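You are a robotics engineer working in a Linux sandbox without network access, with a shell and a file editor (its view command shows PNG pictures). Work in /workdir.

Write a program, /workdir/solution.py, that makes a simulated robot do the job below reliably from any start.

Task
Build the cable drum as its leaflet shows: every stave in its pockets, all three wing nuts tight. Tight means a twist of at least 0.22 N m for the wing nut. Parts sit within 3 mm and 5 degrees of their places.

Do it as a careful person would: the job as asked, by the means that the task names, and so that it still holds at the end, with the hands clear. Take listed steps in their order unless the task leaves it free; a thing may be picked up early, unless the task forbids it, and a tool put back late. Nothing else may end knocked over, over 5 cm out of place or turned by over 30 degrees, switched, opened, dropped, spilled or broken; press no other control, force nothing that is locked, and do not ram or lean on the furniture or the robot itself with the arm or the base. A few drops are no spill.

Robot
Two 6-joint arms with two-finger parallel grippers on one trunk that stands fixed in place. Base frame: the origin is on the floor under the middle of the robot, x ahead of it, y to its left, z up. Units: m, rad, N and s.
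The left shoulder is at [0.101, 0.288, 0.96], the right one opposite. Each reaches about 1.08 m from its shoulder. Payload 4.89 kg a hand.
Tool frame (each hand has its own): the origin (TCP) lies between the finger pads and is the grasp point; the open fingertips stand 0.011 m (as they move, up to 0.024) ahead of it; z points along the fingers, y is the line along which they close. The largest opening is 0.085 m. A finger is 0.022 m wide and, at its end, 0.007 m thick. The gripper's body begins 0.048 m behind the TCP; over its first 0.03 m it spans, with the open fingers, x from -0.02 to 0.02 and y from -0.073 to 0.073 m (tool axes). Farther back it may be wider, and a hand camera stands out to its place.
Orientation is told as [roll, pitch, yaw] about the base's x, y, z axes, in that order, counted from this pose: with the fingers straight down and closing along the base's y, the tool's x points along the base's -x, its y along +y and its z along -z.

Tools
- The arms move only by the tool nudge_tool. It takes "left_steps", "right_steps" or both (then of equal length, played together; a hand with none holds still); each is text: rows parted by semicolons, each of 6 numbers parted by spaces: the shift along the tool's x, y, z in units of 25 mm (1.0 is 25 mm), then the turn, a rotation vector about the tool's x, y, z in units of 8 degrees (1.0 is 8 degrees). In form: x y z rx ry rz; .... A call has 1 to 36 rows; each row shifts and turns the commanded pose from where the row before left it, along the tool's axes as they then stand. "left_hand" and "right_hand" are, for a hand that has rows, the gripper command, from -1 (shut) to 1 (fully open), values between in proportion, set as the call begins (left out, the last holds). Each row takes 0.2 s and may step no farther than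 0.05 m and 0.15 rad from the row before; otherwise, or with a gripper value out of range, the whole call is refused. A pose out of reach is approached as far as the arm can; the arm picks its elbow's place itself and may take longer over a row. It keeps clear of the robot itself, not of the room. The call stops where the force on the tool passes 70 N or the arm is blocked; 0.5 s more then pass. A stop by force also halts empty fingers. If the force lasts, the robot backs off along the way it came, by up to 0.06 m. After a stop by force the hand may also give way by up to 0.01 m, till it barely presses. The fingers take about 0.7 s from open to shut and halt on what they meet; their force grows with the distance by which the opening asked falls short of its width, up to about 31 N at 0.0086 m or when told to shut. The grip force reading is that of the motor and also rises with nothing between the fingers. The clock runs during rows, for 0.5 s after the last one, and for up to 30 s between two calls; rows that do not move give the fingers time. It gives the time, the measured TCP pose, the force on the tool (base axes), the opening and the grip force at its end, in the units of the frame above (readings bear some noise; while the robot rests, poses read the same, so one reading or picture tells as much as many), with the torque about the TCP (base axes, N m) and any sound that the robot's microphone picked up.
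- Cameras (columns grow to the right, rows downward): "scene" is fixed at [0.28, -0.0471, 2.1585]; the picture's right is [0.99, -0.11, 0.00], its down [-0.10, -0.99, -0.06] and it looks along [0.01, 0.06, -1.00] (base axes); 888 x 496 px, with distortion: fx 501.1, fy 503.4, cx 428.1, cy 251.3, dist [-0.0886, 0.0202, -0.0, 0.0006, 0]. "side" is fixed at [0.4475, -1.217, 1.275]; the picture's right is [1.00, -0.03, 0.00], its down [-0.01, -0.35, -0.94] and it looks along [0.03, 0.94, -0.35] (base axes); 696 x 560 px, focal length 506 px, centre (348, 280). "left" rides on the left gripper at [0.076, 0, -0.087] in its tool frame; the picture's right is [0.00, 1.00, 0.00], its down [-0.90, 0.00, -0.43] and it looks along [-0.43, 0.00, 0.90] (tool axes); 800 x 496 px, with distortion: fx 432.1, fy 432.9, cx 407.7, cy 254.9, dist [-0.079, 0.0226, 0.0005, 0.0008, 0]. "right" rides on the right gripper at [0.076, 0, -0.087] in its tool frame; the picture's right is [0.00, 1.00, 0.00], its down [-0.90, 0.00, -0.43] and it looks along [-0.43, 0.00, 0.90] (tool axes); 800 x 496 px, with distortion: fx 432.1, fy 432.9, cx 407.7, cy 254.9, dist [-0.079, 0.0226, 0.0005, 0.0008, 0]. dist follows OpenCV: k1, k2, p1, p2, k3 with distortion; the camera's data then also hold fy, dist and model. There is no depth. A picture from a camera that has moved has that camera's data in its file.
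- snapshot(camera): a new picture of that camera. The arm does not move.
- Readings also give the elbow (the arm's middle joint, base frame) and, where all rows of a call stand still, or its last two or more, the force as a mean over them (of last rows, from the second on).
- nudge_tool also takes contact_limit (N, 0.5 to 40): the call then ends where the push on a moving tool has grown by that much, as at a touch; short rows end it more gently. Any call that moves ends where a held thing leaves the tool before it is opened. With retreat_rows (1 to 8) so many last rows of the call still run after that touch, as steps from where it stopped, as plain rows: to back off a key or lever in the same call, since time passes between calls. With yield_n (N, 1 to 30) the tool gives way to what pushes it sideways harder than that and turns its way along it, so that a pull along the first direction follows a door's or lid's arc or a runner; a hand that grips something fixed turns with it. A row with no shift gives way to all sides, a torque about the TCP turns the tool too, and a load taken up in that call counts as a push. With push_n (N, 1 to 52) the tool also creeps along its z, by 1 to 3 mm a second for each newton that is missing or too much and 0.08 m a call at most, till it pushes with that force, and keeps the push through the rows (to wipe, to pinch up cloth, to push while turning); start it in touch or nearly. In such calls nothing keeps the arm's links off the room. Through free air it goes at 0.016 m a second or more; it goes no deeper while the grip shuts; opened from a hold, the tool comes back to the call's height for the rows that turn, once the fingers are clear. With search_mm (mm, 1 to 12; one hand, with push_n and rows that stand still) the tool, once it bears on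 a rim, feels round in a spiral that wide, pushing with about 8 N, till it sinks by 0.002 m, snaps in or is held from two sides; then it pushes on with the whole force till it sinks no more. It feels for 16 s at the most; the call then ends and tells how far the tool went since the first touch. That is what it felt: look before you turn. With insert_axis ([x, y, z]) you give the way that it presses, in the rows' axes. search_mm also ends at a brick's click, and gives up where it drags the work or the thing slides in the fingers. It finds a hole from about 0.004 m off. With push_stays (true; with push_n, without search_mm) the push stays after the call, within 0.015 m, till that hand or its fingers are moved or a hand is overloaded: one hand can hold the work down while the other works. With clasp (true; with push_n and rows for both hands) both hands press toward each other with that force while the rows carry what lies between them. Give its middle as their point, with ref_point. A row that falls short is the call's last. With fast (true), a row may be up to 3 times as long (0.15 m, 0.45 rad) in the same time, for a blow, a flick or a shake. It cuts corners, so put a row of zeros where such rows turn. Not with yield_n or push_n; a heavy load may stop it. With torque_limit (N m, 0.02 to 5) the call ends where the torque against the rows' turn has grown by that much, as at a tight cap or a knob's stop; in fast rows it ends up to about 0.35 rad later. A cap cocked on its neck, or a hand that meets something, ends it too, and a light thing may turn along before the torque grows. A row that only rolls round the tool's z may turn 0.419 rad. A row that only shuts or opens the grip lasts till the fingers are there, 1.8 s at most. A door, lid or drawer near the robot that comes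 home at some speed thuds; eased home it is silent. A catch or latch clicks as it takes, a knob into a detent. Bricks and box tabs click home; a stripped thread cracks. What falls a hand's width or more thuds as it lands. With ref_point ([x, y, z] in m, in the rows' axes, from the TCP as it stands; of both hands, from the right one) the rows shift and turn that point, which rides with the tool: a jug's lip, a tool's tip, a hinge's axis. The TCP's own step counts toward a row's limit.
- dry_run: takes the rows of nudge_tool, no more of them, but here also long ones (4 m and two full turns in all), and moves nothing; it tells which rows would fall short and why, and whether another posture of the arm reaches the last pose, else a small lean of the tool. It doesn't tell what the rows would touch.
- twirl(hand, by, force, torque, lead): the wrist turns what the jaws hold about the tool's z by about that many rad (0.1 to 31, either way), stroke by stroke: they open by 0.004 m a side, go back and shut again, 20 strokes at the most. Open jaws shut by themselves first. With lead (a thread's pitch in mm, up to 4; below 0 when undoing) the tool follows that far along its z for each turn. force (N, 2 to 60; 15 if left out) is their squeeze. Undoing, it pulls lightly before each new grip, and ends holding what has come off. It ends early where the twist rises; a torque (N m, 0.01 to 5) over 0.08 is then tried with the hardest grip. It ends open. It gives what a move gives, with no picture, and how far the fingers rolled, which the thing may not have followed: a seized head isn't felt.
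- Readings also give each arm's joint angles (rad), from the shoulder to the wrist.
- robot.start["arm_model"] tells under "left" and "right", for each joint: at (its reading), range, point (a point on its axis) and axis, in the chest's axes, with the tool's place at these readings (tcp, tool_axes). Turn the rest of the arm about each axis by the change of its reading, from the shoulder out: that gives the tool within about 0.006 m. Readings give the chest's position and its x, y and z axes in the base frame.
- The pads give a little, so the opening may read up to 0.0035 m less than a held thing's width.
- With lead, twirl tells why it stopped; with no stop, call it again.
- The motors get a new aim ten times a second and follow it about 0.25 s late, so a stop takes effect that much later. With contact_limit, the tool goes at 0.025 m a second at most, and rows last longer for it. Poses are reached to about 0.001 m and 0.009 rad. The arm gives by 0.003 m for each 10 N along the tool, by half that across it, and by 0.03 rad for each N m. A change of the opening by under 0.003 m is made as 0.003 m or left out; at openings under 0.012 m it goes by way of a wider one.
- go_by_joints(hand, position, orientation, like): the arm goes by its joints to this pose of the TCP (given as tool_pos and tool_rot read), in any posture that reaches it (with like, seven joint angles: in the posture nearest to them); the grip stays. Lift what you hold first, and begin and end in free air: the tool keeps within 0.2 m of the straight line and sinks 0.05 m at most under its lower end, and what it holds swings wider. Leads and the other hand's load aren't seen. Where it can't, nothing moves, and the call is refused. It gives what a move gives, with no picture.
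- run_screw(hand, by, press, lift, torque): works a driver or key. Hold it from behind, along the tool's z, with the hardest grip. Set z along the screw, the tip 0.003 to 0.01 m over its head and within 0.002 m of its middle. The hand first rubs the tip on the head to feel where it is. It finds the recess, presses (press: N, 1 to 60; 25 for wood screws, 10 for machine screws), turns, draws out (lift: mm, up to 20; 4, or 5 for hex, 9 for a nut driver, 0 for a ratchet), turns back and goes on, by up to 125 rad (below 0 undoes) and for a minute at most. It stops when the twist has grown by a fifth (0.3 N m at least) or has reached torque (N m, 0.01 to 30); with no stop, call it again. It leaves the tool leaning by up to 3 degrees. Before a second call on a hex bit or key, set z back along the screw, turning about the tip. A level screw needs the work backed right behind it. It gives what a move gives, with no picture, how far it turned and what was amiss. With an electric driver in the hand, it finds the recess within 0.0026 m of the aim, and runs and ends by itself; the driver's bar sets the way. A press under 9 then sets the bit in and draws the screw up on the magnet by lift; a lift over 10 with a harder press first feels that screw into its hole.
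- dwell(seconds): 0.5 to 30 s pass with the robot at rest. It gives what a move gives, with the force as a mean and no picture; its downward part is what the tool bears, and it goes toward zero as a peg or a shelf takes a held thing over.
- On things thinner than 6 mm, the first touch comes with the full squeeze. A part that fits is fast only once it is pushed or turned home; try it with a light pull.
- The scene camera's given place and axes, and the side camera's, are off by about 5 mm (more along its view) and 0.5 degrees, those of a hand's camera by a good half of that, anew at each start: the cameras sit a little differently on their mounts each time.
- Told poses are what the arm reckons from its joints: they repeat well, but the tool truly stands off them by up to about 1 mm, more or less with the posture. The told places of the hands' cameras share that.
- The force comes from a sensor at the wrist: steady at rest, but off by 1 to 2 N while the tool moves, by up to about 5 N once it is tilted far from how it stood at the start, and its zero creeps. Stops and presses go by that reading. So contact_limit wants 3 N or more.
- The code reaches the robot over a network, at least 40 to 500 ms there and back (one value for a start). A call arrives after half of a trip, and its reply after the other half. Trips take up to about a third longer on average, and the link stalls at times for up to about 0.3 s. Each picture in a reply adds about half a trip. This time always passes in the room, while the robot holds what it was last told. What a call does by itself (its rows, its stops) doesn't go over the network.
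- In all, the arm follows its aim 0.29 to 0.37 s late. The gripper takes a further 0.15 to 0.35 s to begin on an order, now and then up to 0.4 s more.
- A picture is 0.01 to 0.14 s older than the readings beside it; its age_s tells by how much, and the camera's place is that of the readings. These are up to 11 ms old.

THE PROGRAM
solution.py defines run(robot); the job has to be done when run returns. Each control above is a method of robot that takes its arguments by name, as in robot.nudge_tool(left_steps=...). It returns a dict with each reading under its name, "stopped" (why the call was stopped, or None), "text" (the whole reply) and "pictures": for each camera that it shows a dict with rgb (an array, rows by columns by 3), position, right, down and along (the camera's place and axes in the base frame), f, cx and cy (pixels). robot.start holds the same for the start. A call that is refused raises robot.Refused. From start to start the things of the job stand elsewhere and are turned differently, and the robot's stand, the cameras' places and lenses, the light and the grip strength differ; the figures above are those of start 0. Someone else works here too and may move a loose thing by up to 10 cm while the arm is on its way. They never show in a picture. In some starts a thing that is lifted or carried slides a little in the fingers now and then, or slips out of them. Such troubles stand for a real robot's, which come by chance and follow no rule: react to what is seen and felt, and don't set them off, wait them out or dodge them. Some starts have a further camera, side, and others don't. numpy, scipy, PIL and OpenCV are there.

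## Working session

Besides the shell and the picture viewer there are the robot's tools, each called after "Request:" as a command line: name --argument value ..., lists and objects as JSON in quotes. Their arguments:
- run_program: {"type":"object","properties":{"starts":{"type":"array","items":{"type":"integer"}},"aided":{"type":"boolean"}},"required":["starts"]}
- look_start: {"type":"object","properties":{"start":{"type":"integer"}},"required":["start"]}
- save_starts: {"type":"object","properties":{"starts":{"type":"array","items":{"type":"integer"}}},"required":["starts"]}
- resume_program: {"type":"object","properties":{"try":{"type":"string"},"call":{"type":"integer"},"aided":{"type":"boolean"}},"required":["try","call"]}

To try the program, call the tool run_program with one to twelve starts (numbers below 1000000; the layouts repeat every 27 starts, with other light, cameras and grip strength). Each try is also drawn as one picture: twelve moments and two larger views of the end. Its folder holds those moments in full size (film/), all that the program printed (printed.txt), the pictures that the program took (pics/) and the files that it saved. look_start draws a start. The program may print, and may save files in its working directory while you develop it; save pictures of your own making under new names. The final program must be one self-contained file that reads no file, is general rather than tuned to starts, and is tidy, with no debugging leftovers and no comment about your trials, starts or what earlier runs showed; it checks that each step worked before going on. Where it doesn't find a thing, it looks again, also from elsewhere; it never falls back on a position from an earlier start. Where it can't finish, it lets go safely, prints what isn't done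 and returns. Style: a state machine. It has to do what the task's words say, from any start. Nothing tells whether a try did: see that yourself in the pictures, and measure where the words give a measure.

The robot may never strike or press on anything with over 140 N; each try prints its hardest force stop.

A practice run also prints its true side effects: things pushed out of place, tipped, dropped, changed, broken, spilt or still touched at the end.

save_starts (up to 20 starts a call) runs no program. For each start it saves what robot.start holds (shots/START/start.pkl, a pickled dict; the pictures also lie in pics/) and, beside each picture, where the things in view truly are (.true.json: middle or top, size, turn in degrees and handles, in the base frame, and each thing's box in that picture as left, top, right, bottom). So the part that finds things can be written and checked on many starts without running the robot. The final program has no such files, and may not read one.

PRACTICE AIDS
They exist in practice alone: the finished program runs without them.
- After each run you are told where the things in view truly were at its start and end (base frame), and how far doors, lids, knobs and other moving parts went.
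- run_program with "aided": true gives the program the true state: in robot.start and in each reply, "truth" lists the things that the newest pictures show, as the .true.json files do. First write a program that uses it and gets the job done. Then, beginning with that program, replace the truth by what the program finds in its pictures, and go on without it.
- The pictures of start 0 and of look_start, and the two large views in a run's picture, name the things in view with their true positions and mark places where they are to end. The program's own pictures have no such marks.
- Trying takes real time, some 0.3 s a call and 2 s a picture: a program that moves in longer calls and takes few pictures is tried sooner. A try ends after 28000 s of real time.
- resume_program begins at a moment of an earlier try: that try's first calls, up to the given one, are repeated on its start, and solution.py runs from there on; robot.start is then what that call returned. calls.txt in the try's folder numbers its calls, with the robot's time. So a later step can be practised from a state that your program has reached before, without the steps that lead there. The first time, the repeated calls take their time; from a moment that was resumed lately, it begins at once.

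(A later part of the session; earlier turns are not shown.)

```bash
cd /workdir; cat src/d_world.py; cat dev/build.py; cat dev/cfg.py
```

```text
# ---------------------------------------------------------------- what is known of the bench
class Bench:
    """Where the things are and how far the work has come."""

    def __init__(self):
        self.z, self.z_felt = None, False
        self.base = self.cover = self.rack = None
        self.cover_home = None
        self.loose = []                     # staves, washers and nuts that are not built in yet
        self.table = self.clutter = None    # maps: the bench top, and the heights of things unknown
        self.fixtures = None                # map: the bulky things that stood there from the beginning
        self.failed_grasps = []
        self.filled = set()                 # pockets with a stave
        self.covered = False
        self.washered, self.nutted, self.snug, self.tight = set(), set(), set(), set()      # bolts

    def pocket(self, index):
        return self.base.pose @ POCKETS[index]

    def on_bolt(self, index, height=0.0):
        """A pose on a bolt's axis, so high over the top flange."""
        return self.base.pose @ Pose(BOLTS[index] + EZ * (COVER_H + height))

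    def spare(self, *kinds):
        return [part for part in self.loose if part.kind in kinds]

    def missing(self, kind):
        built, needed = {"stave": (self.filled, POCKETS), "washer": (self.washered, BOLTS), "nut": (self.nutted, BOLTS)}[kind]
        return len(needed) - len(built) - len(self.spare(kind))

    def seated(self):
        return [Part("stave", self.pocket(i)) for i in self.filled]

    def fastened(self):
        return [Part("washer", self.on_bolt(i)) for i in self.washered] + [Part("nut", self.on_bolt(i, WASHER_T)) for i in self.nutted]

    def parts(self):
        return [p for p in (self.base, self.cover, self.rack) if p] + self.seated() + self.fastened() + self.loose

    def racked(self, part):
        return part.pose.lean < 0.02 and min(np.linalg.norm(self.rack.pose(slot.p) - part.middle) for slot in SLOTS) < 0.004

    @property
    def cover_in_the_way(self):
        return not self.covered and apart(self.cover.middle, self.base.middle) < 2 * FLANGE_R - 0.01

    def height_for(self, hang=0.0):
        """How high the TCP travels, with so much hanging under it."""
        top = max(self.z + FLANGE_T + BOLT_H, *(part.corners[:, 2].max() for part in self.loose + [self.cover]))
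        return top + 0.015 + max(hang, 0.05)

    @property
    def progress(self):
        return self.covered + sum(map(len, (self.filled, self.washered, self.nutted, self.snug, self.tight)))

    def next_pocket(self):
        """The staves go in side by side, beginning on the robot's right."""
        litter, mouth = PLAN.heights(solids_of(self.loose)), box((-0.02, 0, 0.02), (-0.005, 0.005), (0,))
        vacant = [i for i in range(len(POCKETS)) if i not in self.filled and not litter[PLAN.index(self.pocket(i)(mouth))].any()]
        if not vacant:
            raise Trouble("the pockets are blocked")
        return min(vacant, key=lambda i: ((i - 1) % len(POCKETS) not in self.filled, self.pocket(i).p[1]))

    # ------------------------------------------------------------ surveys
    def update(self, views):
        self.update_flanges(views)
        self.update_rack([v.behind(solids_of([self.base, self.cover] + self.seated())) for v in views])
        self.loose = []
        if self.covered:
            self.update_bolts(views)
        elif not self.cover_in_the_way:
            self.update_staves(views)
        self.update_maps(views)
        self.update_small_parts(views)
        self.update_maps(views)

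    def update_flanges(self, views):
        cover = find_cover(views)
        if cover is None:
            raise Trouble("the top flange is not in sight")
        if self.covered and cover.lean < 0.04 and abs(cover.p[2] - self.on_bolt(0).p[2]) < 0.005:
            self.move_drum(cover)
            return
        self.covered = False
        cover = fit(views, COVER, cover, (0.003, 0.003, 0.003, 0.02, 0.02, 0.03), (3, 2)).pose
        self.cover = Part("cover", Pose(cover.p, rz(cover.yaw)) if cover.lean < 0.025 else cover)
        self.cover_home = self.cover_home or self.cover.pose
        if self.base and self.cover_in_the_way:
            return
        views = [v.behind(solids_of([self.cover])) for v in views]
        base = find_base(views)
        if base is None:
            raise Trouble("the base flange is not in sight")
        if not self.z_felt:
            self.z = base.p[2] - FLANGE_T
        if self.filled and apart(base.p, self.base.middle) < 0.006:
            self.refit_bolts(views)
        else:
            self.base, self.filled = Part("base", base.at_height(self.z + FLANGE_T)), set()
            self.refit_base(views, least=0.2)

    def update_rack(self, views):
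        rack = find_rack(views, self.z, self.rack and self.rack.pose.at_height(self.z))
        if rack is None and self.rack is None:
            raise Trouble("the stave rack is not in sight")
        self.rack = Part("rack", rack or self.rack.pose)

    def update_staves(self, views):
        """Only a stave that stands straight in its pocket counts as set; one that leans there is loose."""
        search = StaveSearch([v.behind(solids_of([self.base])[1:], 1) for v in views], [solids_of([p])[0] for p in (self.base, self.cover)])
        poses = {i: search.standing_in(self.pocket(i), deg(12.5)) for i in range(len(POCKETS))}
        self.filled = {i for i, pose in poses.items() if pose and pose.lean < 0.01}
        self.loose += [Part("stave", pose) for i, pose in poses.items() if pose and i not in self.filled]
        self.loose += [Part("stave", pose) for pose in (search.standing_in(self.rack.pose @ slot, deg(9)) for slot in SLOTS) if pose]
        if self.missing("stave") > 0:
            self.update_maps(views)
            floor = np.maximum(self.z, PLAN.heights([solids_of([part])[0] for part in self.parts() if part.is_floor]))
            for part in self.seated() + self.loose:
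                search.accept(part.pose)
            while self.missing("stave") > 0 and (pose := search.stray(floor, self.table & ~self.fixtures)):
                search.accept(pose)
                self.loose.append(Part("stave", pose))

    def update_bolts(self, views):
        def having(colour, height, radius):
            return {i for i in range(len(BOLTS)) if share(views, self.on_bolt(i, height)(ring(12) * radius), colour) > 0.4}

        self.nutted = having("is_amber", BOLT_OUT - 0.0015, 0.006)
        self.washered = having("is_grey", WASHER_T, 0.0115) | self.nutted
        self.snug &= self.nutted
        self.tight &= self.nutted

    def update_small_parts(self, views):
        """Look on the mat, and for what is still missing on the flanges and on the rack."""
        grounds = [(None, self.z, "is_mat"), (self.cover, self.cover.middle[2], "is_wood"), (self.rack, self.z + RACK_H, "is_grey")]
        for part, z, colour in grounds + [(self.base, self.z + FLANGE_T, "is_wood")]:
            if self.missing("washer") <= 0 and self.missing("nut") <= 0:
                break
            region = PLAN.heights(solids_of([part])) > 0 if part else PLAN.room(self.table) > 0.006
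            hiding = [solid for solid in solids_of(self.parts()) if solid[:, 2].max() > z + 0.003]
            for found in find_small_parts([v.behind(hiding) for v in views], region, z, colour):
                others = self.fastened() + self.spare(found.kind)
                if self.missing(found.kind) > 0 and all(apart(found.middle, p.middle) > 0.018 for p in others):
                    self.loose.append(found)

    def update_maps(self, views):
        """Whatever is on the bench and is neither mat nor a known part is taken to rise steeply from its edge."""
        solids = solids_of(self.parts())
        mat = gather([v.behind(solids) for v in views], PLAN.points(self.z), "is_mat")[0] > 0.45
        known = mat | (PLAN.grown(PLAN.heights(solids), 0.006) > 0)
        _, labels = cv2.connectedComponents((PLAN.room(known) > 0.012).astype(np.uint8))
        top = PLAN.grown((labels == labels[PLAN.index(self.base.middle)]).astype(np.uint8), 0.012)
        self.table = cv2.fillConvexPoly(np.zeros_like(top), cv2.convexHull(cv2.findNonZero(top)), 1) > 0
        unknown = ~known & (PLAN.room(self.table) > 0.01)
        unknown &= PLAN.grown((PLAN.room(unknown) > 0.005).astype(np.uint8), 0.008) > 0
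        self.clutter = unknown * (self.z + np.minimum(0.01 + 2 * PLAN.room(~known), 0.28)).astype(np.float32)
        if self.fixtures is None:
            self.fixtures = unknown & (PLAN.grown((PLAN.room(unknown) > 0.035).astype(np.uint8), 0.06) > 0)

    # ------------------------------------------------------------ close looks
    def move_drum(self, pose):
        """Follow the drum to where it is seen, keeping the numbers of its bolts and pockets."""
        turn = wrap(pose.yaw - self.base.pose.yaw, deg(120))
        self.base.pose = Pose([*pose.p[:2], self.z + FLANGE_T], self.base.pose.R @ rz(turn))
        if self.covered:
            self.cover.pose = self.base.pose.raised(COVER_H)

    def refit_base(self, views, hiding=(), least=0.3):
        views = [v.behind(solids_of([self.base])[1:] + solids_of(self.seated() + list(hiding))) for v in views]
        found = fit(views, BASE, self.base.pose, (0.004, 0.004, 0.001, 0, 0, 0.05), (9, 5, 2))
        if found.support < least or found.count < 40:
            raise Trouble("the base flange is not where it was")
        self.move_drum(found.pose)

    def refit_bolts(self, views):
        """Follow the base by the tips of its bolts, which no stave hides."""
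        guesses = around(self.base.pose, (0, 0.006, 0.001), (1, 0.006, 0.001), (5, deg(7), deg(1)))
        found = fit(views, BOLT_ENDS, best_guess(views, BOLT_ENDS, guesses, 0.001), ON_PLANE, (3, 2))
        if found.support < 0.3 or found.count < 20:
            raise Trouble("the bolts are not where they were")
        self.move_drum(found.pose)

    def refit_drum(self, view):
        """Follow the closed drum by its top flange."""
        found = fit([view.behind(solids_of(self.fastened()))], COVER, self.cover.pose, (0.004, 0.004, 0.002, 0.005, 0.005, 0.01), (9, 5, 2))
        if found.support < 0.3 or found.count < 15 or abs(found.pose.p[2] - self.cover.middle[2]) > 0.004:
            raise Trouble("the top flange does not sit on the drum")
        self.move_drum(found.pose)

    def refit(self, part, view):
        """Find a loose part or the top flange again in a close picture."""
        eye, frame = view.camera.p, Pose(part.middle)
        views = [view.behind([solid for solid in solids_of(p for p in self.parts() if p is not part)
                              if solid[:, 2].max() > frame.p[2] and np.linalg.norm(solid.mean(0) - eye) < np.linalg.norm(frame.p - eye)])]
        shape = {"stave": STAVE, "nut": NUT, "washer": WASHER, "cover": COVER}[part.kind]
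        guess = best_guess(views, shape, around(part.pose, (0, 0.007, 0.001), (1, 0.007, 0.001), frame=frame), 0.001)
        slack = (0.004, 0.004, 0.001 * (part.kind == "stave" and not self.racked(part)), 0, 0, 0.05 * (part.kind != "washer"))
        found = track(views, shape, guess, slack, frame)
        spot = np.array([*frame.p[:2], part.corners[:, 2].min()])
        if part.kind == "nut":
            other = fit_nut(views, spot)
            found = other if other.count * other.support > 1.1 * found.count * found.support else found
        elif part.kind == "washer" and not part.upright:
            found = fit_washer_on_edge(views, spot)
        if found.support < 0.45 or found.count < 10:
            raise Trouble(f"the {part.kind} is not where it was")
        return found.pose

    def find_bolt(self, index, view):
        """Where a bolt's axis meets the top flange, from a close picture of its end or of its washer."""
        shape = WASHER if index in self.washered else BOLT_END
        guess = best_guess([view], shape, around(self.on_bolt(index), (0, 0.006, 0.0005), (1, 0.006, 0.0005)), 0.0007)
        found = track([view], shape, guess, (0.002, 0.002, 0, 0, 0, 0))
        if found.support < 0.25:
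            raise Trouble("the bolt is not where it was")
        return found.pose

    def find_nut(self, index, view):
        """The pose of the nut on a bolt."""
        guesses = around(self.on_bolt(index, WASHER_T + 0.003), (0, 0.005, 0.001), (1, 0.005, 0.001), (2, 0.004, 0.002))
        turns = [best_guess([view], NUT, [g.spun(a) for g in guesses], 0.001) for a in angles(36)[:18]]
        found = best_fit(fit([view], NUT, t, (0.001, 0.001, 0.003, 0, 0, 0.1), (4,)) for t in turns)
        found = track([view], NUT, found.pose, (0.001, 0.001, 0.002, 0, 0, 0.1))
        if found.support < 0.45:
            raise Trouble("no nut is seen on the bolt")
        return found.pose
import sys,glob
s=''.join(open(f).read() for f in sorted(glob.glob('/workdir/src/*.py')))
if len(sys.argv)>1:
    s+=open('/workdir/dev/harness.py').read()
    for f in sys.argv[1:]: s+='\n'+open(f).read()
open('/workdir/solution.py','w').write(s)
compile(s,'solution.py','exec');print(len(s.splitlines()),'lines')
RESUME={}
def STOP(job,state): return False
```

```bash
cd /workdir; rm -rf src_019; cp -r src src_019; python3 dev/build.py; python3 -m pyflakes solution.py 2>&1 | head; grep -n "open(\|pickle\|truth\|debug" solution.py | head
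```

```text
2070 lines
python3.13: No module named pyflakes
```

Request:
run_program --starts '[100,101,102,103]' --aided false

```text
start 100: the program ran to its end; ended at 1159 s after 559 calls; force stops 0; side effects: none; picture: runs/019_start100/film.png
truly, at the start (base frame, m): bolted drum flange middle [0.902, -0.066, 0.806], turned 4.0 degrees; bushed drum flange middle [0.81, -0.355, 0.783], turned -90.0 degrees; drum stave middle [0.82, 0.163, 0.796], turned -90.0 degrees; drum stave middle [0.82, 0.235, 0.796], turned -90.0 degrees; drum stave middle [0.82, 0.307, 0.796], turned -90.0 degrees; drum stave middle [0.875, 0.163, 0.796], turned -90.0 degrees; drum stave middle [0.875, 0.235, 0.796], turned -90.0 degrees; drum stave middle [0.875, 0.307, 0.796], turned -90.0 degrees; drum stave middle [0.93, 0.163, 0.796], turned -90.0 degrees; drum stave middle [0.93, 0.235, 0.796], turned -90.0 degrees; drum stave middle [0.93, 0.307, 0.796], turned -90.0 degrees; thick washer middle [0.699, 0.168, 0.744], turned -71.0 degrees; thick washer middle [0.676, 0.017, 0.744], turned 41.0 degrees; thick washer middle [1.013, 0.287, 0.744], turned -176.0 degrees; wing nut middle [0.673, 0.297, 0.748], turned 52.0 degrees; wing nut middle [0.757, 0.381, 0.748], turned 96.0 degrees
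truly, at the end (base frame, m): bolted drum flange middle [0.745, -0.006, 0.806], turned -38.0 degrees; bushed drum flange middle [0.745, -0.006, 0.854], turned -38.0 degrees; drum stave middle [0.747, -0.082, 0.797], turned -178.0 degrees; drum stave middle [0.808, 0.033, 0.797], turned -58.0 degrees; drum stave middle [0.679, 0.029, 0.797], turned -118.0 degrees; drum stave middle [0.795, -0.062, 0.797], turned -138.0 degrees; drum stave middle [0.768, 0.065, 0.797], turned -18.0 degrees; drum stave middle [0.672, -0.022, 0.797], turned -78.0 degrees; drum stave middle [0.819, -0.016, 0.797], turned -98.0 degrees; drum stave middle [0.717, 0.063, 0.797], turned 22.0 degrees; drum stave middle [0.698, -0.065, 0.797], turned -38.0 degrees; thick washer middle [0.763, -0.052, 0.858], turned -136.0 degrees; thick washer middle [0.776, 0.034, 0.858], turned 145.0 degrees; thick washer middle [0.695, 0.001, 0.858], turned -76.0 degrees; wing nut middle [0.695, 0.001, 0.872], turned -31.0 degrees; wing nut middle [0.764, -0.053, 0.872], turned 140.0 degrees
SET_STAVE: the stave has slipped
STAGE: the washer has slipped
The drum is built.

start 101: the program ran to its end; ended at 1072 s after 500 calls; force stops 0; side effects: none; picture: runs/019_start101/film.png
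truly, at the start (base frame, m): bolted drum flange middle [0.879, -0.071, 0.806], turned 176.0 degrees; bushed drum flange middle [0.81, -0.355, 0.783], turned -90.0 degrees; drum stave middle [0.82, 0.163, 0.796], turned -90.0 degrees; drum stave middle [0.82, 0.235, 0.796], turned -90.0 degrees; drum stave middle [0.82, 0.307, 0.796], turned -90.0 degrees; drum stave middle [0.875, 0.163, 0.796], turned -90.0 degrees; drum stave middle [0.875, 0.235, 0.796], turned -90.0 degrees; drum stave middle [0.875, 0.307, 0.796], turned -90.0 degrees; drum stave middle [0.93, 0.163, 0.796], turned -90.0 degrees; drum stave middle [0.93, 0.235, 0.796], turned -90.0 degrees; drum stave middle [0.93, 0.307, 0.796], turned -90.0 degrees; thick washer middle [1.036, 0.167, 0.744], turned -179.0 degrees; thick washer middle [1.045, 0.328, 0.744], turned -76.0 degrees; thick washer middle [0.715, 0.412, 0.744], turned 12.0 degrees; wing nut middle [0.67, 0.329, 0.748], turned 52.0 degrees; wing nut middle [0.632, 0.395, 0.748], turned -26.0 degrees
truly, at the end (base frame, m): bolted drum flange middle [0.747, -0.001, 0.806], turned -174.0 degrees; bushed drum flange middle [0.748, 0.0, 0.854], turned -54.0 degrees; drum stave middle [0.729, -0.073, 0.797], turned -14.0 degrees; drum stave middle [0.82, 0.02, 0.797], turned -74.0 degrees; drum stave middle [0.694, 0.051, 0.797], turned -134.0 degrees; drum stave middle [0.78, -0.068, 0.797], turned 26.0 degrees; drum stave middle [0.79, 0.062, 0.797], turned -34.0 degrees; drum stave middle [0.673, 0.005, 0.797], turned -94.0 degrees; drum stave middle [0.816, -0.032, 0.797], turned -114.0 degrees; drum stave middle [0.74, 0.074, 0.797], turned 6.0 degrees; drum stave middle [0.686, -0.044, 0.797], turned -54.0 degrees; thick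 washer middle [0.702, 0.02, 0.858], turned -68.0 degrees; thick washer middle [0.752, -0.05, 0.858], turned 13.0 degrees; thick washer middle [0.789, 0.029, 0.858], turned 49.0 degrees; wing nut middle [0.702, 0.02, 0.872], turned -37.0 degrees; wing nut middle [0.752, -0.05, 0.872], turned -36.0 degrees
The drum is built.

start 102: the program ran to its end; ended at 1511 s after 657 calls; force stops 0; side effects: none; picture: runs/019_start102/film.png
truly, at the start (base frame, m): bolted drum flange middle [0.849, -0.075, 0.806], turned 95.0 degrees; bushed drum flange middle [0.81, -0.355, 0.783], turned -90.0 degrees; drum stave middle [0.82, 0.163, 0.796], turned -90.0 degrees; drum stave middle [0.82, 0.235, 0.796], turned -90.0 degrees; drum stave middle [0.82, 0.307, 0.796], turned -90.0 degrees; drum stave middle [0.875, 0.163, 0.796], turned -90.0 degrees; drum stave middle [0.875, 0.235, 0.796], turned -90.0 degrees; drum stave middle [0.875, 0.307, 0.796], turned -90.0 degrees; drum stave middle [0.93, 0.163, 0.796], turned -90.0 degrees; drum stave middle [0.93, 0.235, 0.796], turned -90.0 degrees; drum stave middle [0.93, 0.307, 0.796], turned -90.0 degrees; thick washer middle [0.985, 0.116, 0.744], turned 13.0 degrees; thick washer middle [0.707, 0.273, 0.744], turned 82.0 degrees; thick washer middle [0.766, 0.221, 0.744], turned -13.0 degrees; wing nut middle [0.684, 0.113, 0.748], turned -48.0 degrees; wing nut middle [0.64, -0.039, 0.748], turned 71.0 degrees
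truly, at the end (base frame, m): bolted drum flange middle [0.743, -0.011, 0.806], turned 64.0 degrees; bushed drum flange middle [0.743, -0.011, 0.854], turned -56.0 degrees; drum stave middle [0.722, -0.083, 0.797], turned -16.0 degrees; drum stave middle [0.816, 0.007, 0.797], turned 104.0 degrees; drum stave middle [0.691, 0.043, 0.797], turned -136.0 degrees; drum stave middle [0.774, -0.079, 0.797], turned 24.0 degrees; drum stave middle [0.788, 0.05, 0.797], turned -36.0 degrees; drum stave middle [0.669, -0.004, 0.797], turned -96.0 degrees; drum stave middle [0.811, -0.045, 0.797], turned -116.0 degrees; drum stave middle [0.738, 0.064, 0.797], turned 4.0 degrees; drum stave middle [0.681, -0.053, 0.797], turned -56.0 degrees; thick washer middle [0.746, -0.061, 0.858], turned -63.0 degrees; thick washer middle [0.699, 0.011, 0.858], turned -159.0 degrees; thick washer middle [0.784, 0.017, 0.858], turned 25.0 degrees; wing nut middle [0.785, 0.017, 0.872], turned -29.0 degrees; wing nut middle [0.698, 0.011, 0.872], turned -167.0 degrees
PICK: the washer has slipped
SET_WASHER: the washer has slipped
SET_WASHER: the washer has slipped
START_NUT: the nut sits askew in the fingers
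STAGE: the nut has slipped
The drum is built.

start 103: the program ran to its end; ended at 1010 s after 488 calls; force stops 0; side effects: none; picture: runs/019_start103/film.png
truly, at the start (base frame, m): bolted drum flange middle [0.883, -0.057, 0.806], turned -86.0 degrees; bushed drum flange middle [0.81, -0.355, 0.783], turned -90.0 degrees; drum stave middle [0.82, 0.163, 0.796], turned -90.0 degrees; drum stave middle [0.82, 0.235, 0.796], turned -90.0 degrees; drum stave middle [0.82, 0.307, 0.796], turned -90.0 degrees; drum stave middle [0.875, 0.163, 0.796], turned -90.0 degrees; drum stave middle [0.875, 0.235, 0.796], turned -90.0 degrees; drum stave middle [0.875, 0.307, 0.796], turned -90.0 degrees; drum stave middle [0.93, 0.163, 0.796], turned -90.0 degrees; drum stave middle [0.93, 0.235, 0.796], turned -90.0 degrees; drum stave middle [0.93, 0.307, 0.796], turned -90.0 degrees; thick washer middle [0.713, 0.091, 0.744], turned 56.0 degrees; thick washer middle [0.68, 0.232, 0.744], turned 126.0 degrees; thick washer middle [1.049, 0.244, 0.744], turned -122.0 degrees; wing nut middle [0.749, 0.155, 0.748], turned -153.0 degrees; wing nut middle [0.641, 0.1, 0.748], turned -11.0 degrees
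truly, at the end (base frame, m): bolted drum flange middle [0.749, 0.0, 0.806], turned -65.0 degrees; bushed drum flange middle [0.749, 0.0, 0.854], turned -65.0 degrees; drum stave middle [0.769, -0.073, 0.797], turned -165.0 degrees; drum stave middle [0.801, 0.053, 0.797], turned -45.0 degrees; drum stave middle [0.676, 0.019, 0.797], turned -105.0 degrees; drum stave middle [0.81, -0.043, 0.797], turned -125.0 degrees; drum stave middle [0.755, 0.075, 0.797], turned -5.0 degrees; drum stave middle [0.68, -0.032, 0.797], turned -65.0 degrees; drum stave middle [0.823, 0.007, 0.797], turned -85.0 degrees; drum stave middle [0.706, 0.061, 0.797], turned -145.0 degrees; drum stave middle [0.717, -0.068, 0.797], turned 155.0 degrees; thick washer middle [0.707, 0.028, 0.858], turned 178.0 degrees; thick washer middle [0.794, 0.022, 0.858], turned -178.0 degrees; thick washer middle [0.745, -0.05, 0.858], turned -15.0 degrees; wing nut middle [0.707, 0.028, 0.872], turned 153.0 degrees; wing nut middle [0.794, 0.021, 0.872], turned -41.0 degrees
The drum is built.
```

View /workdir/runs/019_start102/film.png

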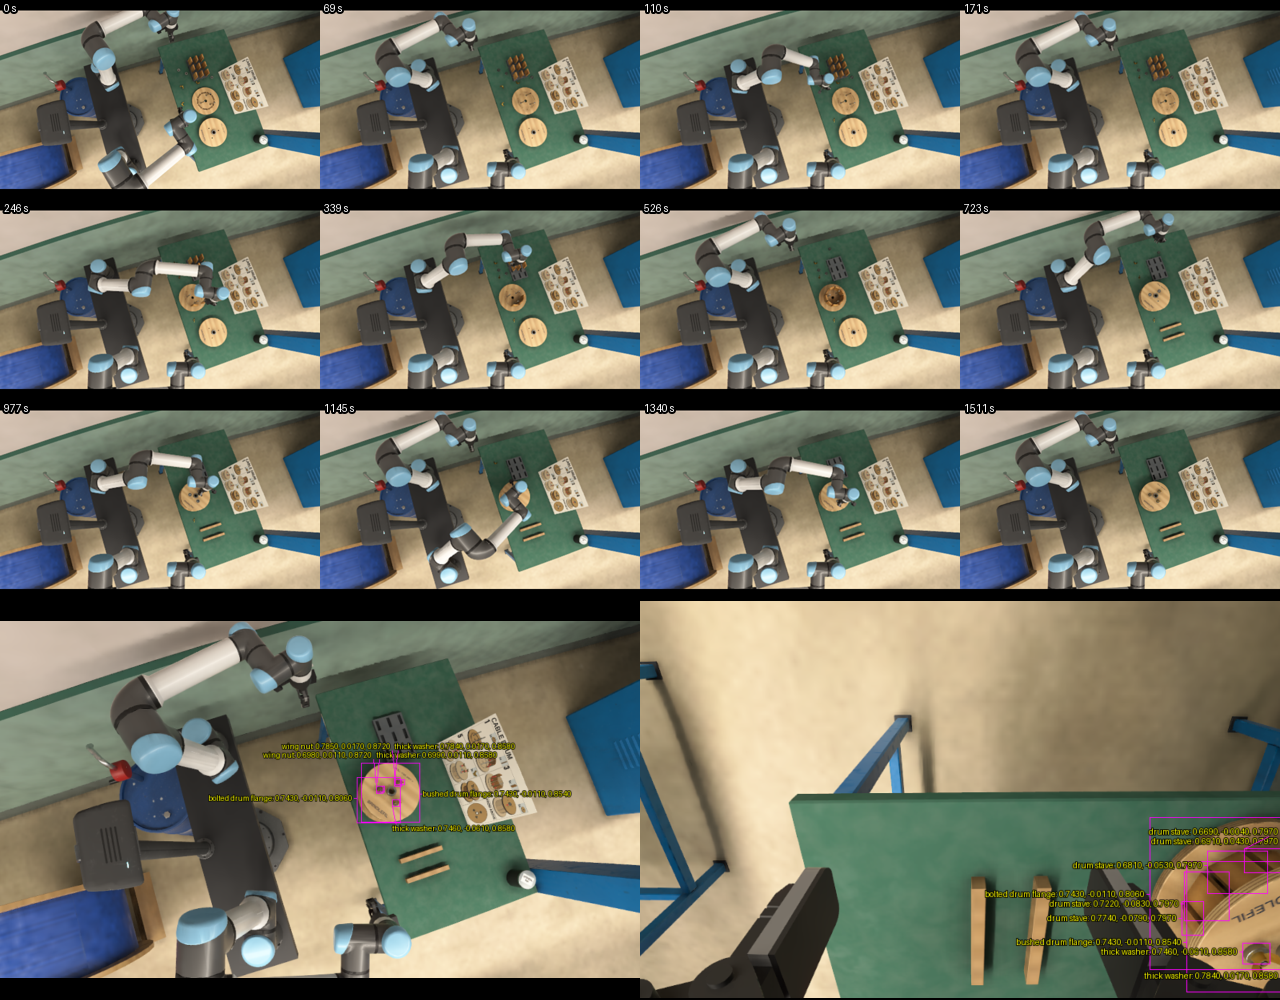

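```bash
cd /workdir; ls runs/019_start102; cat dev/harness.py; cat dev/x_drops.py; du -sh runs; df -h /workdir | tail -1
```

```text
calls.txt
film
film.png
pics
printed.txt
solution.py


# ======== development harness
import pickle as _pk, os as _os, time as _time, json as _json, sys as _sys, traceback as _tb
np.set_printoptions(precision=4, suppress=True, linewidth=200)
def show(p): return (p.p*1000).round(1),np.degrees(Rotation.from_matrix(p.R).as_euler('xyz')).round(1)
class Logged:
    def __init__(s, robot):
        s._r=robot; s.start=robot.start; s.n=0; s.last=robot.start; s.Refused=robot.Refused; s.pics=0
        s.f=open('log.pkl','wb'); _pk.dump(('start',{},{k:v for k,v in robot.start.items() if k!='pictures'}),s.f); s.f.flush()
    def __getattr__(s, name):
        def f(**k):
            r=getattr(s._r,name)(**k); s.n+=1
            q=dict(r); q['pictures']={c:{a:b for a,b in p.items() if a!='rgb'} for c,p in (r.get('pictures') or {}).items()}
            _pk.dump((name,k,q),s.f); s.f.flush(); s.last=r
            return r
        return f
def tell(a,tag=''):
    r=a.readings;h=a.side
    print(tag,(a.pose.p*1000).round(1),r[h+'_tool_rot'],'F',r[h+'_contact_force'],'T',r[h+'_wrist_torque'],'w',r[h+'_width'],r[h+'_finger_force'],'t',r['clock'],str(r['stopped'])[:60])
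_DBG=None
def dbg(*a): print(*a,file=_DBG or _sys.stdout,flush=True)
def _plain(x):
    if isinstance(x,Pose): return ('#pose',x.p,x.R)
    if isinstance(x,Part): return ('#part',x.kind,_plain(x.pose))
    if isinstance(x,list): return [_plain(v) for v in x]
    return x
def _unplain(x):
    if isinstance(x,tuple) and x[0]=='#pose': return Pose(x[1],x[2])
    if isinstance(x,tuple) and x[0]=='#part': return Part(x[1],_unplain(x[2]))
    if isinstance(x,list): return [_unplain(v) for v in x]
    return x
def save_job(job,state,name):
    import gzip
    d=dict(state=state.name,bench={k:_plain(v) for k,v in job.bench.__dict__.items()},arms={h:(_plain(a.mount),a.balance) for h,a in job.arms.items()},
           readings={k:v for k,v in job.arms['left'].readings.items() if k!='pictures'},job={k:v for k,v in job.__dict__.items() if isinstance(v,(int,bool))})
    _pk.dump(d,gzip.open(name,'wb',1))
def load_job(job,name):
    import gzip
    d=_pk.load(gzip.open(name,'rb'))
    job.bench.__dict__.update({k:_unplain(v) for k,v in d['bench'].items()});job.__dict__.update(d['job'])
    job.bench.cover_home=job.bench.cover_home or Pose((0.81,-0.355,0.782))
    for h,(m,b) in d['arms'].items(): job.arms[h].mount,job.arms[h].balance=_unplain(m),b
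    job.arms['left'].readings.update(d['readings'])
    return State[d['state']]
def _wrap(owner,name,after):
    f=getattr(owner,name) if owner else globals()[name]
    def g(*a,**k):
        r=f(*a,**k);after(r,*a,**k);return r
    if owner: setattr(owner,name,g)
    else: globals()[name]=g
def instrument(robot):
    n=lambda:f'[{robot.n}]'
    _wrap(None,'track',lambda r,views,shape,pose,*a,**k:_sys._getframe(2).f_code.co_name!='<genexpr>' and dbg('    ',n(),'track',_sys._getframe(2).f_code.co_name,'d',((r.pose.p-pose.p)*1000).round(1),'ang %.1f'%np.degrees(r.pose.angle_to(pose)),'sup %.2f'%r.support,r.count))
    _wrap(Arm,'check_load',lambda r,a,v:dbg('    ',n(),'held',*show(a.load.held)))
    _wrap(Arm,'feel',lambda r,a,g,*x:dbg('    ',n(),'feel',r,'off',((a.pose.p-g.p)*1000).round(1),'F',a.reading('contact_force'),'w',a.reading('width'),'load',(a.carried.p*1000).round(1) if a.load else ''))
    _wrap(Arm,'turn',lambda r,a,ang,*x,**k:dbg('    ',n(),'turn %.2f'%ang,r,'roll %.2f twist %.2f'%(a.roll,a.twist),'F',a.reading('contact_force'),'w',a.reading('width'),(a.pose.p*1000).round(1)) if ang>0 else None)
    _wrap(Bench,'move_drum',lambda r,b,p:dbg('    ',n(),'drum',*show(b.base.pose)))
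    _wrap(Bench,'refit',lambda r,b,p,v:dbg('    ',n(),'refit',p.kind,'moved',((r.p-p.pose.p)*1000).round(1),'to',*show(r)))
    _wrap(Bench,'find_nut',lambda r,b,i,v:dbg('    ',n(),'nut on bolt',((r.p-b.on_bolt(i,WASHER_T).p)*1000).round(1),show(r)[1]))
    _wrap(Bench,'find_bolt',lambda r,b,i,v:dbg('    ',n(),'tip',((r.p-b.on_bolt(i).p)*1000).round(1)))
    _wrap(Bench,'update',lambda r,b,v:dbg('    ',n(),'UPDATE',len(v),'z %.1f'%(b.z*1000),*[f"\n        {p.kind} {show(Pose(p.middle,p.pose.R))[0]} {show(p.pose)[1]}" for p in [b.base,b.cover,b.rack]+b.loose if not b.racked(p)],'\n        staves',len(b.spare('stave')),b.filled,b.covered,b.washered,b.nutted,b.snug,b.tight))
def run(robot):
    global _DBG
    import io,contextlib
    _DBG=open('debug.txt','w')
    robot=Logged(robot);instrument(robot)
    job,state=Job(robot),State.SURVEY;job.robot=robot;job.troubles=0
    if robot.start.get('clock',1)>0.5: state=load_job(job,'/workdir/runs/'+RESUME[min(RESUME,key=lambda t:abs(t-robot.start['clock']))]);job.troubles=0;RESUMED(job)
    for st in State:
        if st is not State.END:
            def guard(f):
                def g():
                    try: return f()
                    except Trouble: job.troubles+=1;raise
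                    except Exception: job.troubles+=1;dbg(_tb.format_exc());print(_tb.format_exc()[-600:]);raise
                return g
            setattr(job,st.name.lower(),guard(getattr(job,st.name.lower())))
    t0=_time.time()
    while state is not State.END and not STOP(job,state):
        t=job.transfer
        if state in(State.CHOOSE,State.SURVEY): save_job(job,state,f'state_{robot.n}.gz')
        if state is not State.CHOOSE: dbg(f'[{robot.n}]',state.name,'t',job.arms['left'].readings['clock'],'real %d'%(_time.time()-t0),*((t.side,t.part.kind,*show(t.part.pose),'grasp',*show(t.grasp.tool),t.grasp.width,*(('goal',*show(t.goal)) if t.goal else ())) if state is State.PICK else ()))
        o=io.StringIO()
        with contextlib.redirect_stdout(o): state=job.step(state)
        if o.getvalue(): dbg('!!',f'[{robot.n}]',o.getvalue().strip());print(f'[{robot.n}]',o.getvalue().strip()[:700])
    print('t',job.arms['left'].readings['clock'],'real %d'%(_time.time()-t0))
def RESUMED(job): pass
import warnings;warnings.simplefilter('ignore')
RESUME={}
PATIENCE=400
def STOP(job,state):
    global _JOB
    _JOB=job
    if state is State.RECOVER and getattr(job,'last',None) is State.CHOOSE: job.lost=getattr(job,'lost',0)+1
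    job.last=state
    return getattr(job,'lost',0)>2 or job.arms['left'].readings['clock']>2100 or state is State.RUN_NUT and _N['nut']>=LIM['nut']
_play,_take=Arm.play,Arm.take_over
_RNG=[];_N={'stave':0,'cover':0,'washer':0,'nut':0}
LIM={'stave':2,'cover':1,'washer':6,'nut':5}
def take_over(arm,kind,held):
    fresh=arm.load is None;_take(arm,kind,held);arm.drop_at=None
    if not _RNG: _RNG.append(np.random.default_rng(int(arm.robot.start['left_tool_pos'][0]*1e4)))
    r=_RNG[0]
    if fresh and not _JOB.transfer.goal and _N[kind]<LIM[kind] and r.random()<{'stave':0.5*(len(_JOB.bench.filled)>3),'cover':0.5,'washer':0.75,'nut':1}[kind]:
        arm.drop_at=int(r.integers(*{'stave':(12,20),'cover':(10,22)}.get(kind,(6,22))))
def play(arm,poses,opening=None,**limits):
    if arm.load and getattr(arm,'drop_at',None) is not None and not limits and opening is None:
        if len(poses)<=arm.drop_at: arm.drop_at-=len(poses)
        else:
            k,arm.drop_at=arm.drop_at,None
            if k: _play(arm,poses[:k])
            load,arm.load=arm.load,None;_N[load.kind]+=1
            dbg('!! DROP',load.kind,f'[{arm.robot.n}]',(arm.pose.p*1000).round())
            _play(arm,(poses[k:]+poses[-1:]*3)[:3],load.width+0.012)
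            if load.kind in('cover','stave'): arm.move(arm.pose.raised(0.03))
            arm.load=load
            _play(arm,[arm.pose],0)
            return False
    return _play(arm,poses,opening,**limits)
Arm.take_over,Arm.play=take_over,play
2.9G	runs
/dev/vda        252G  4.5G   77G   6% /
```

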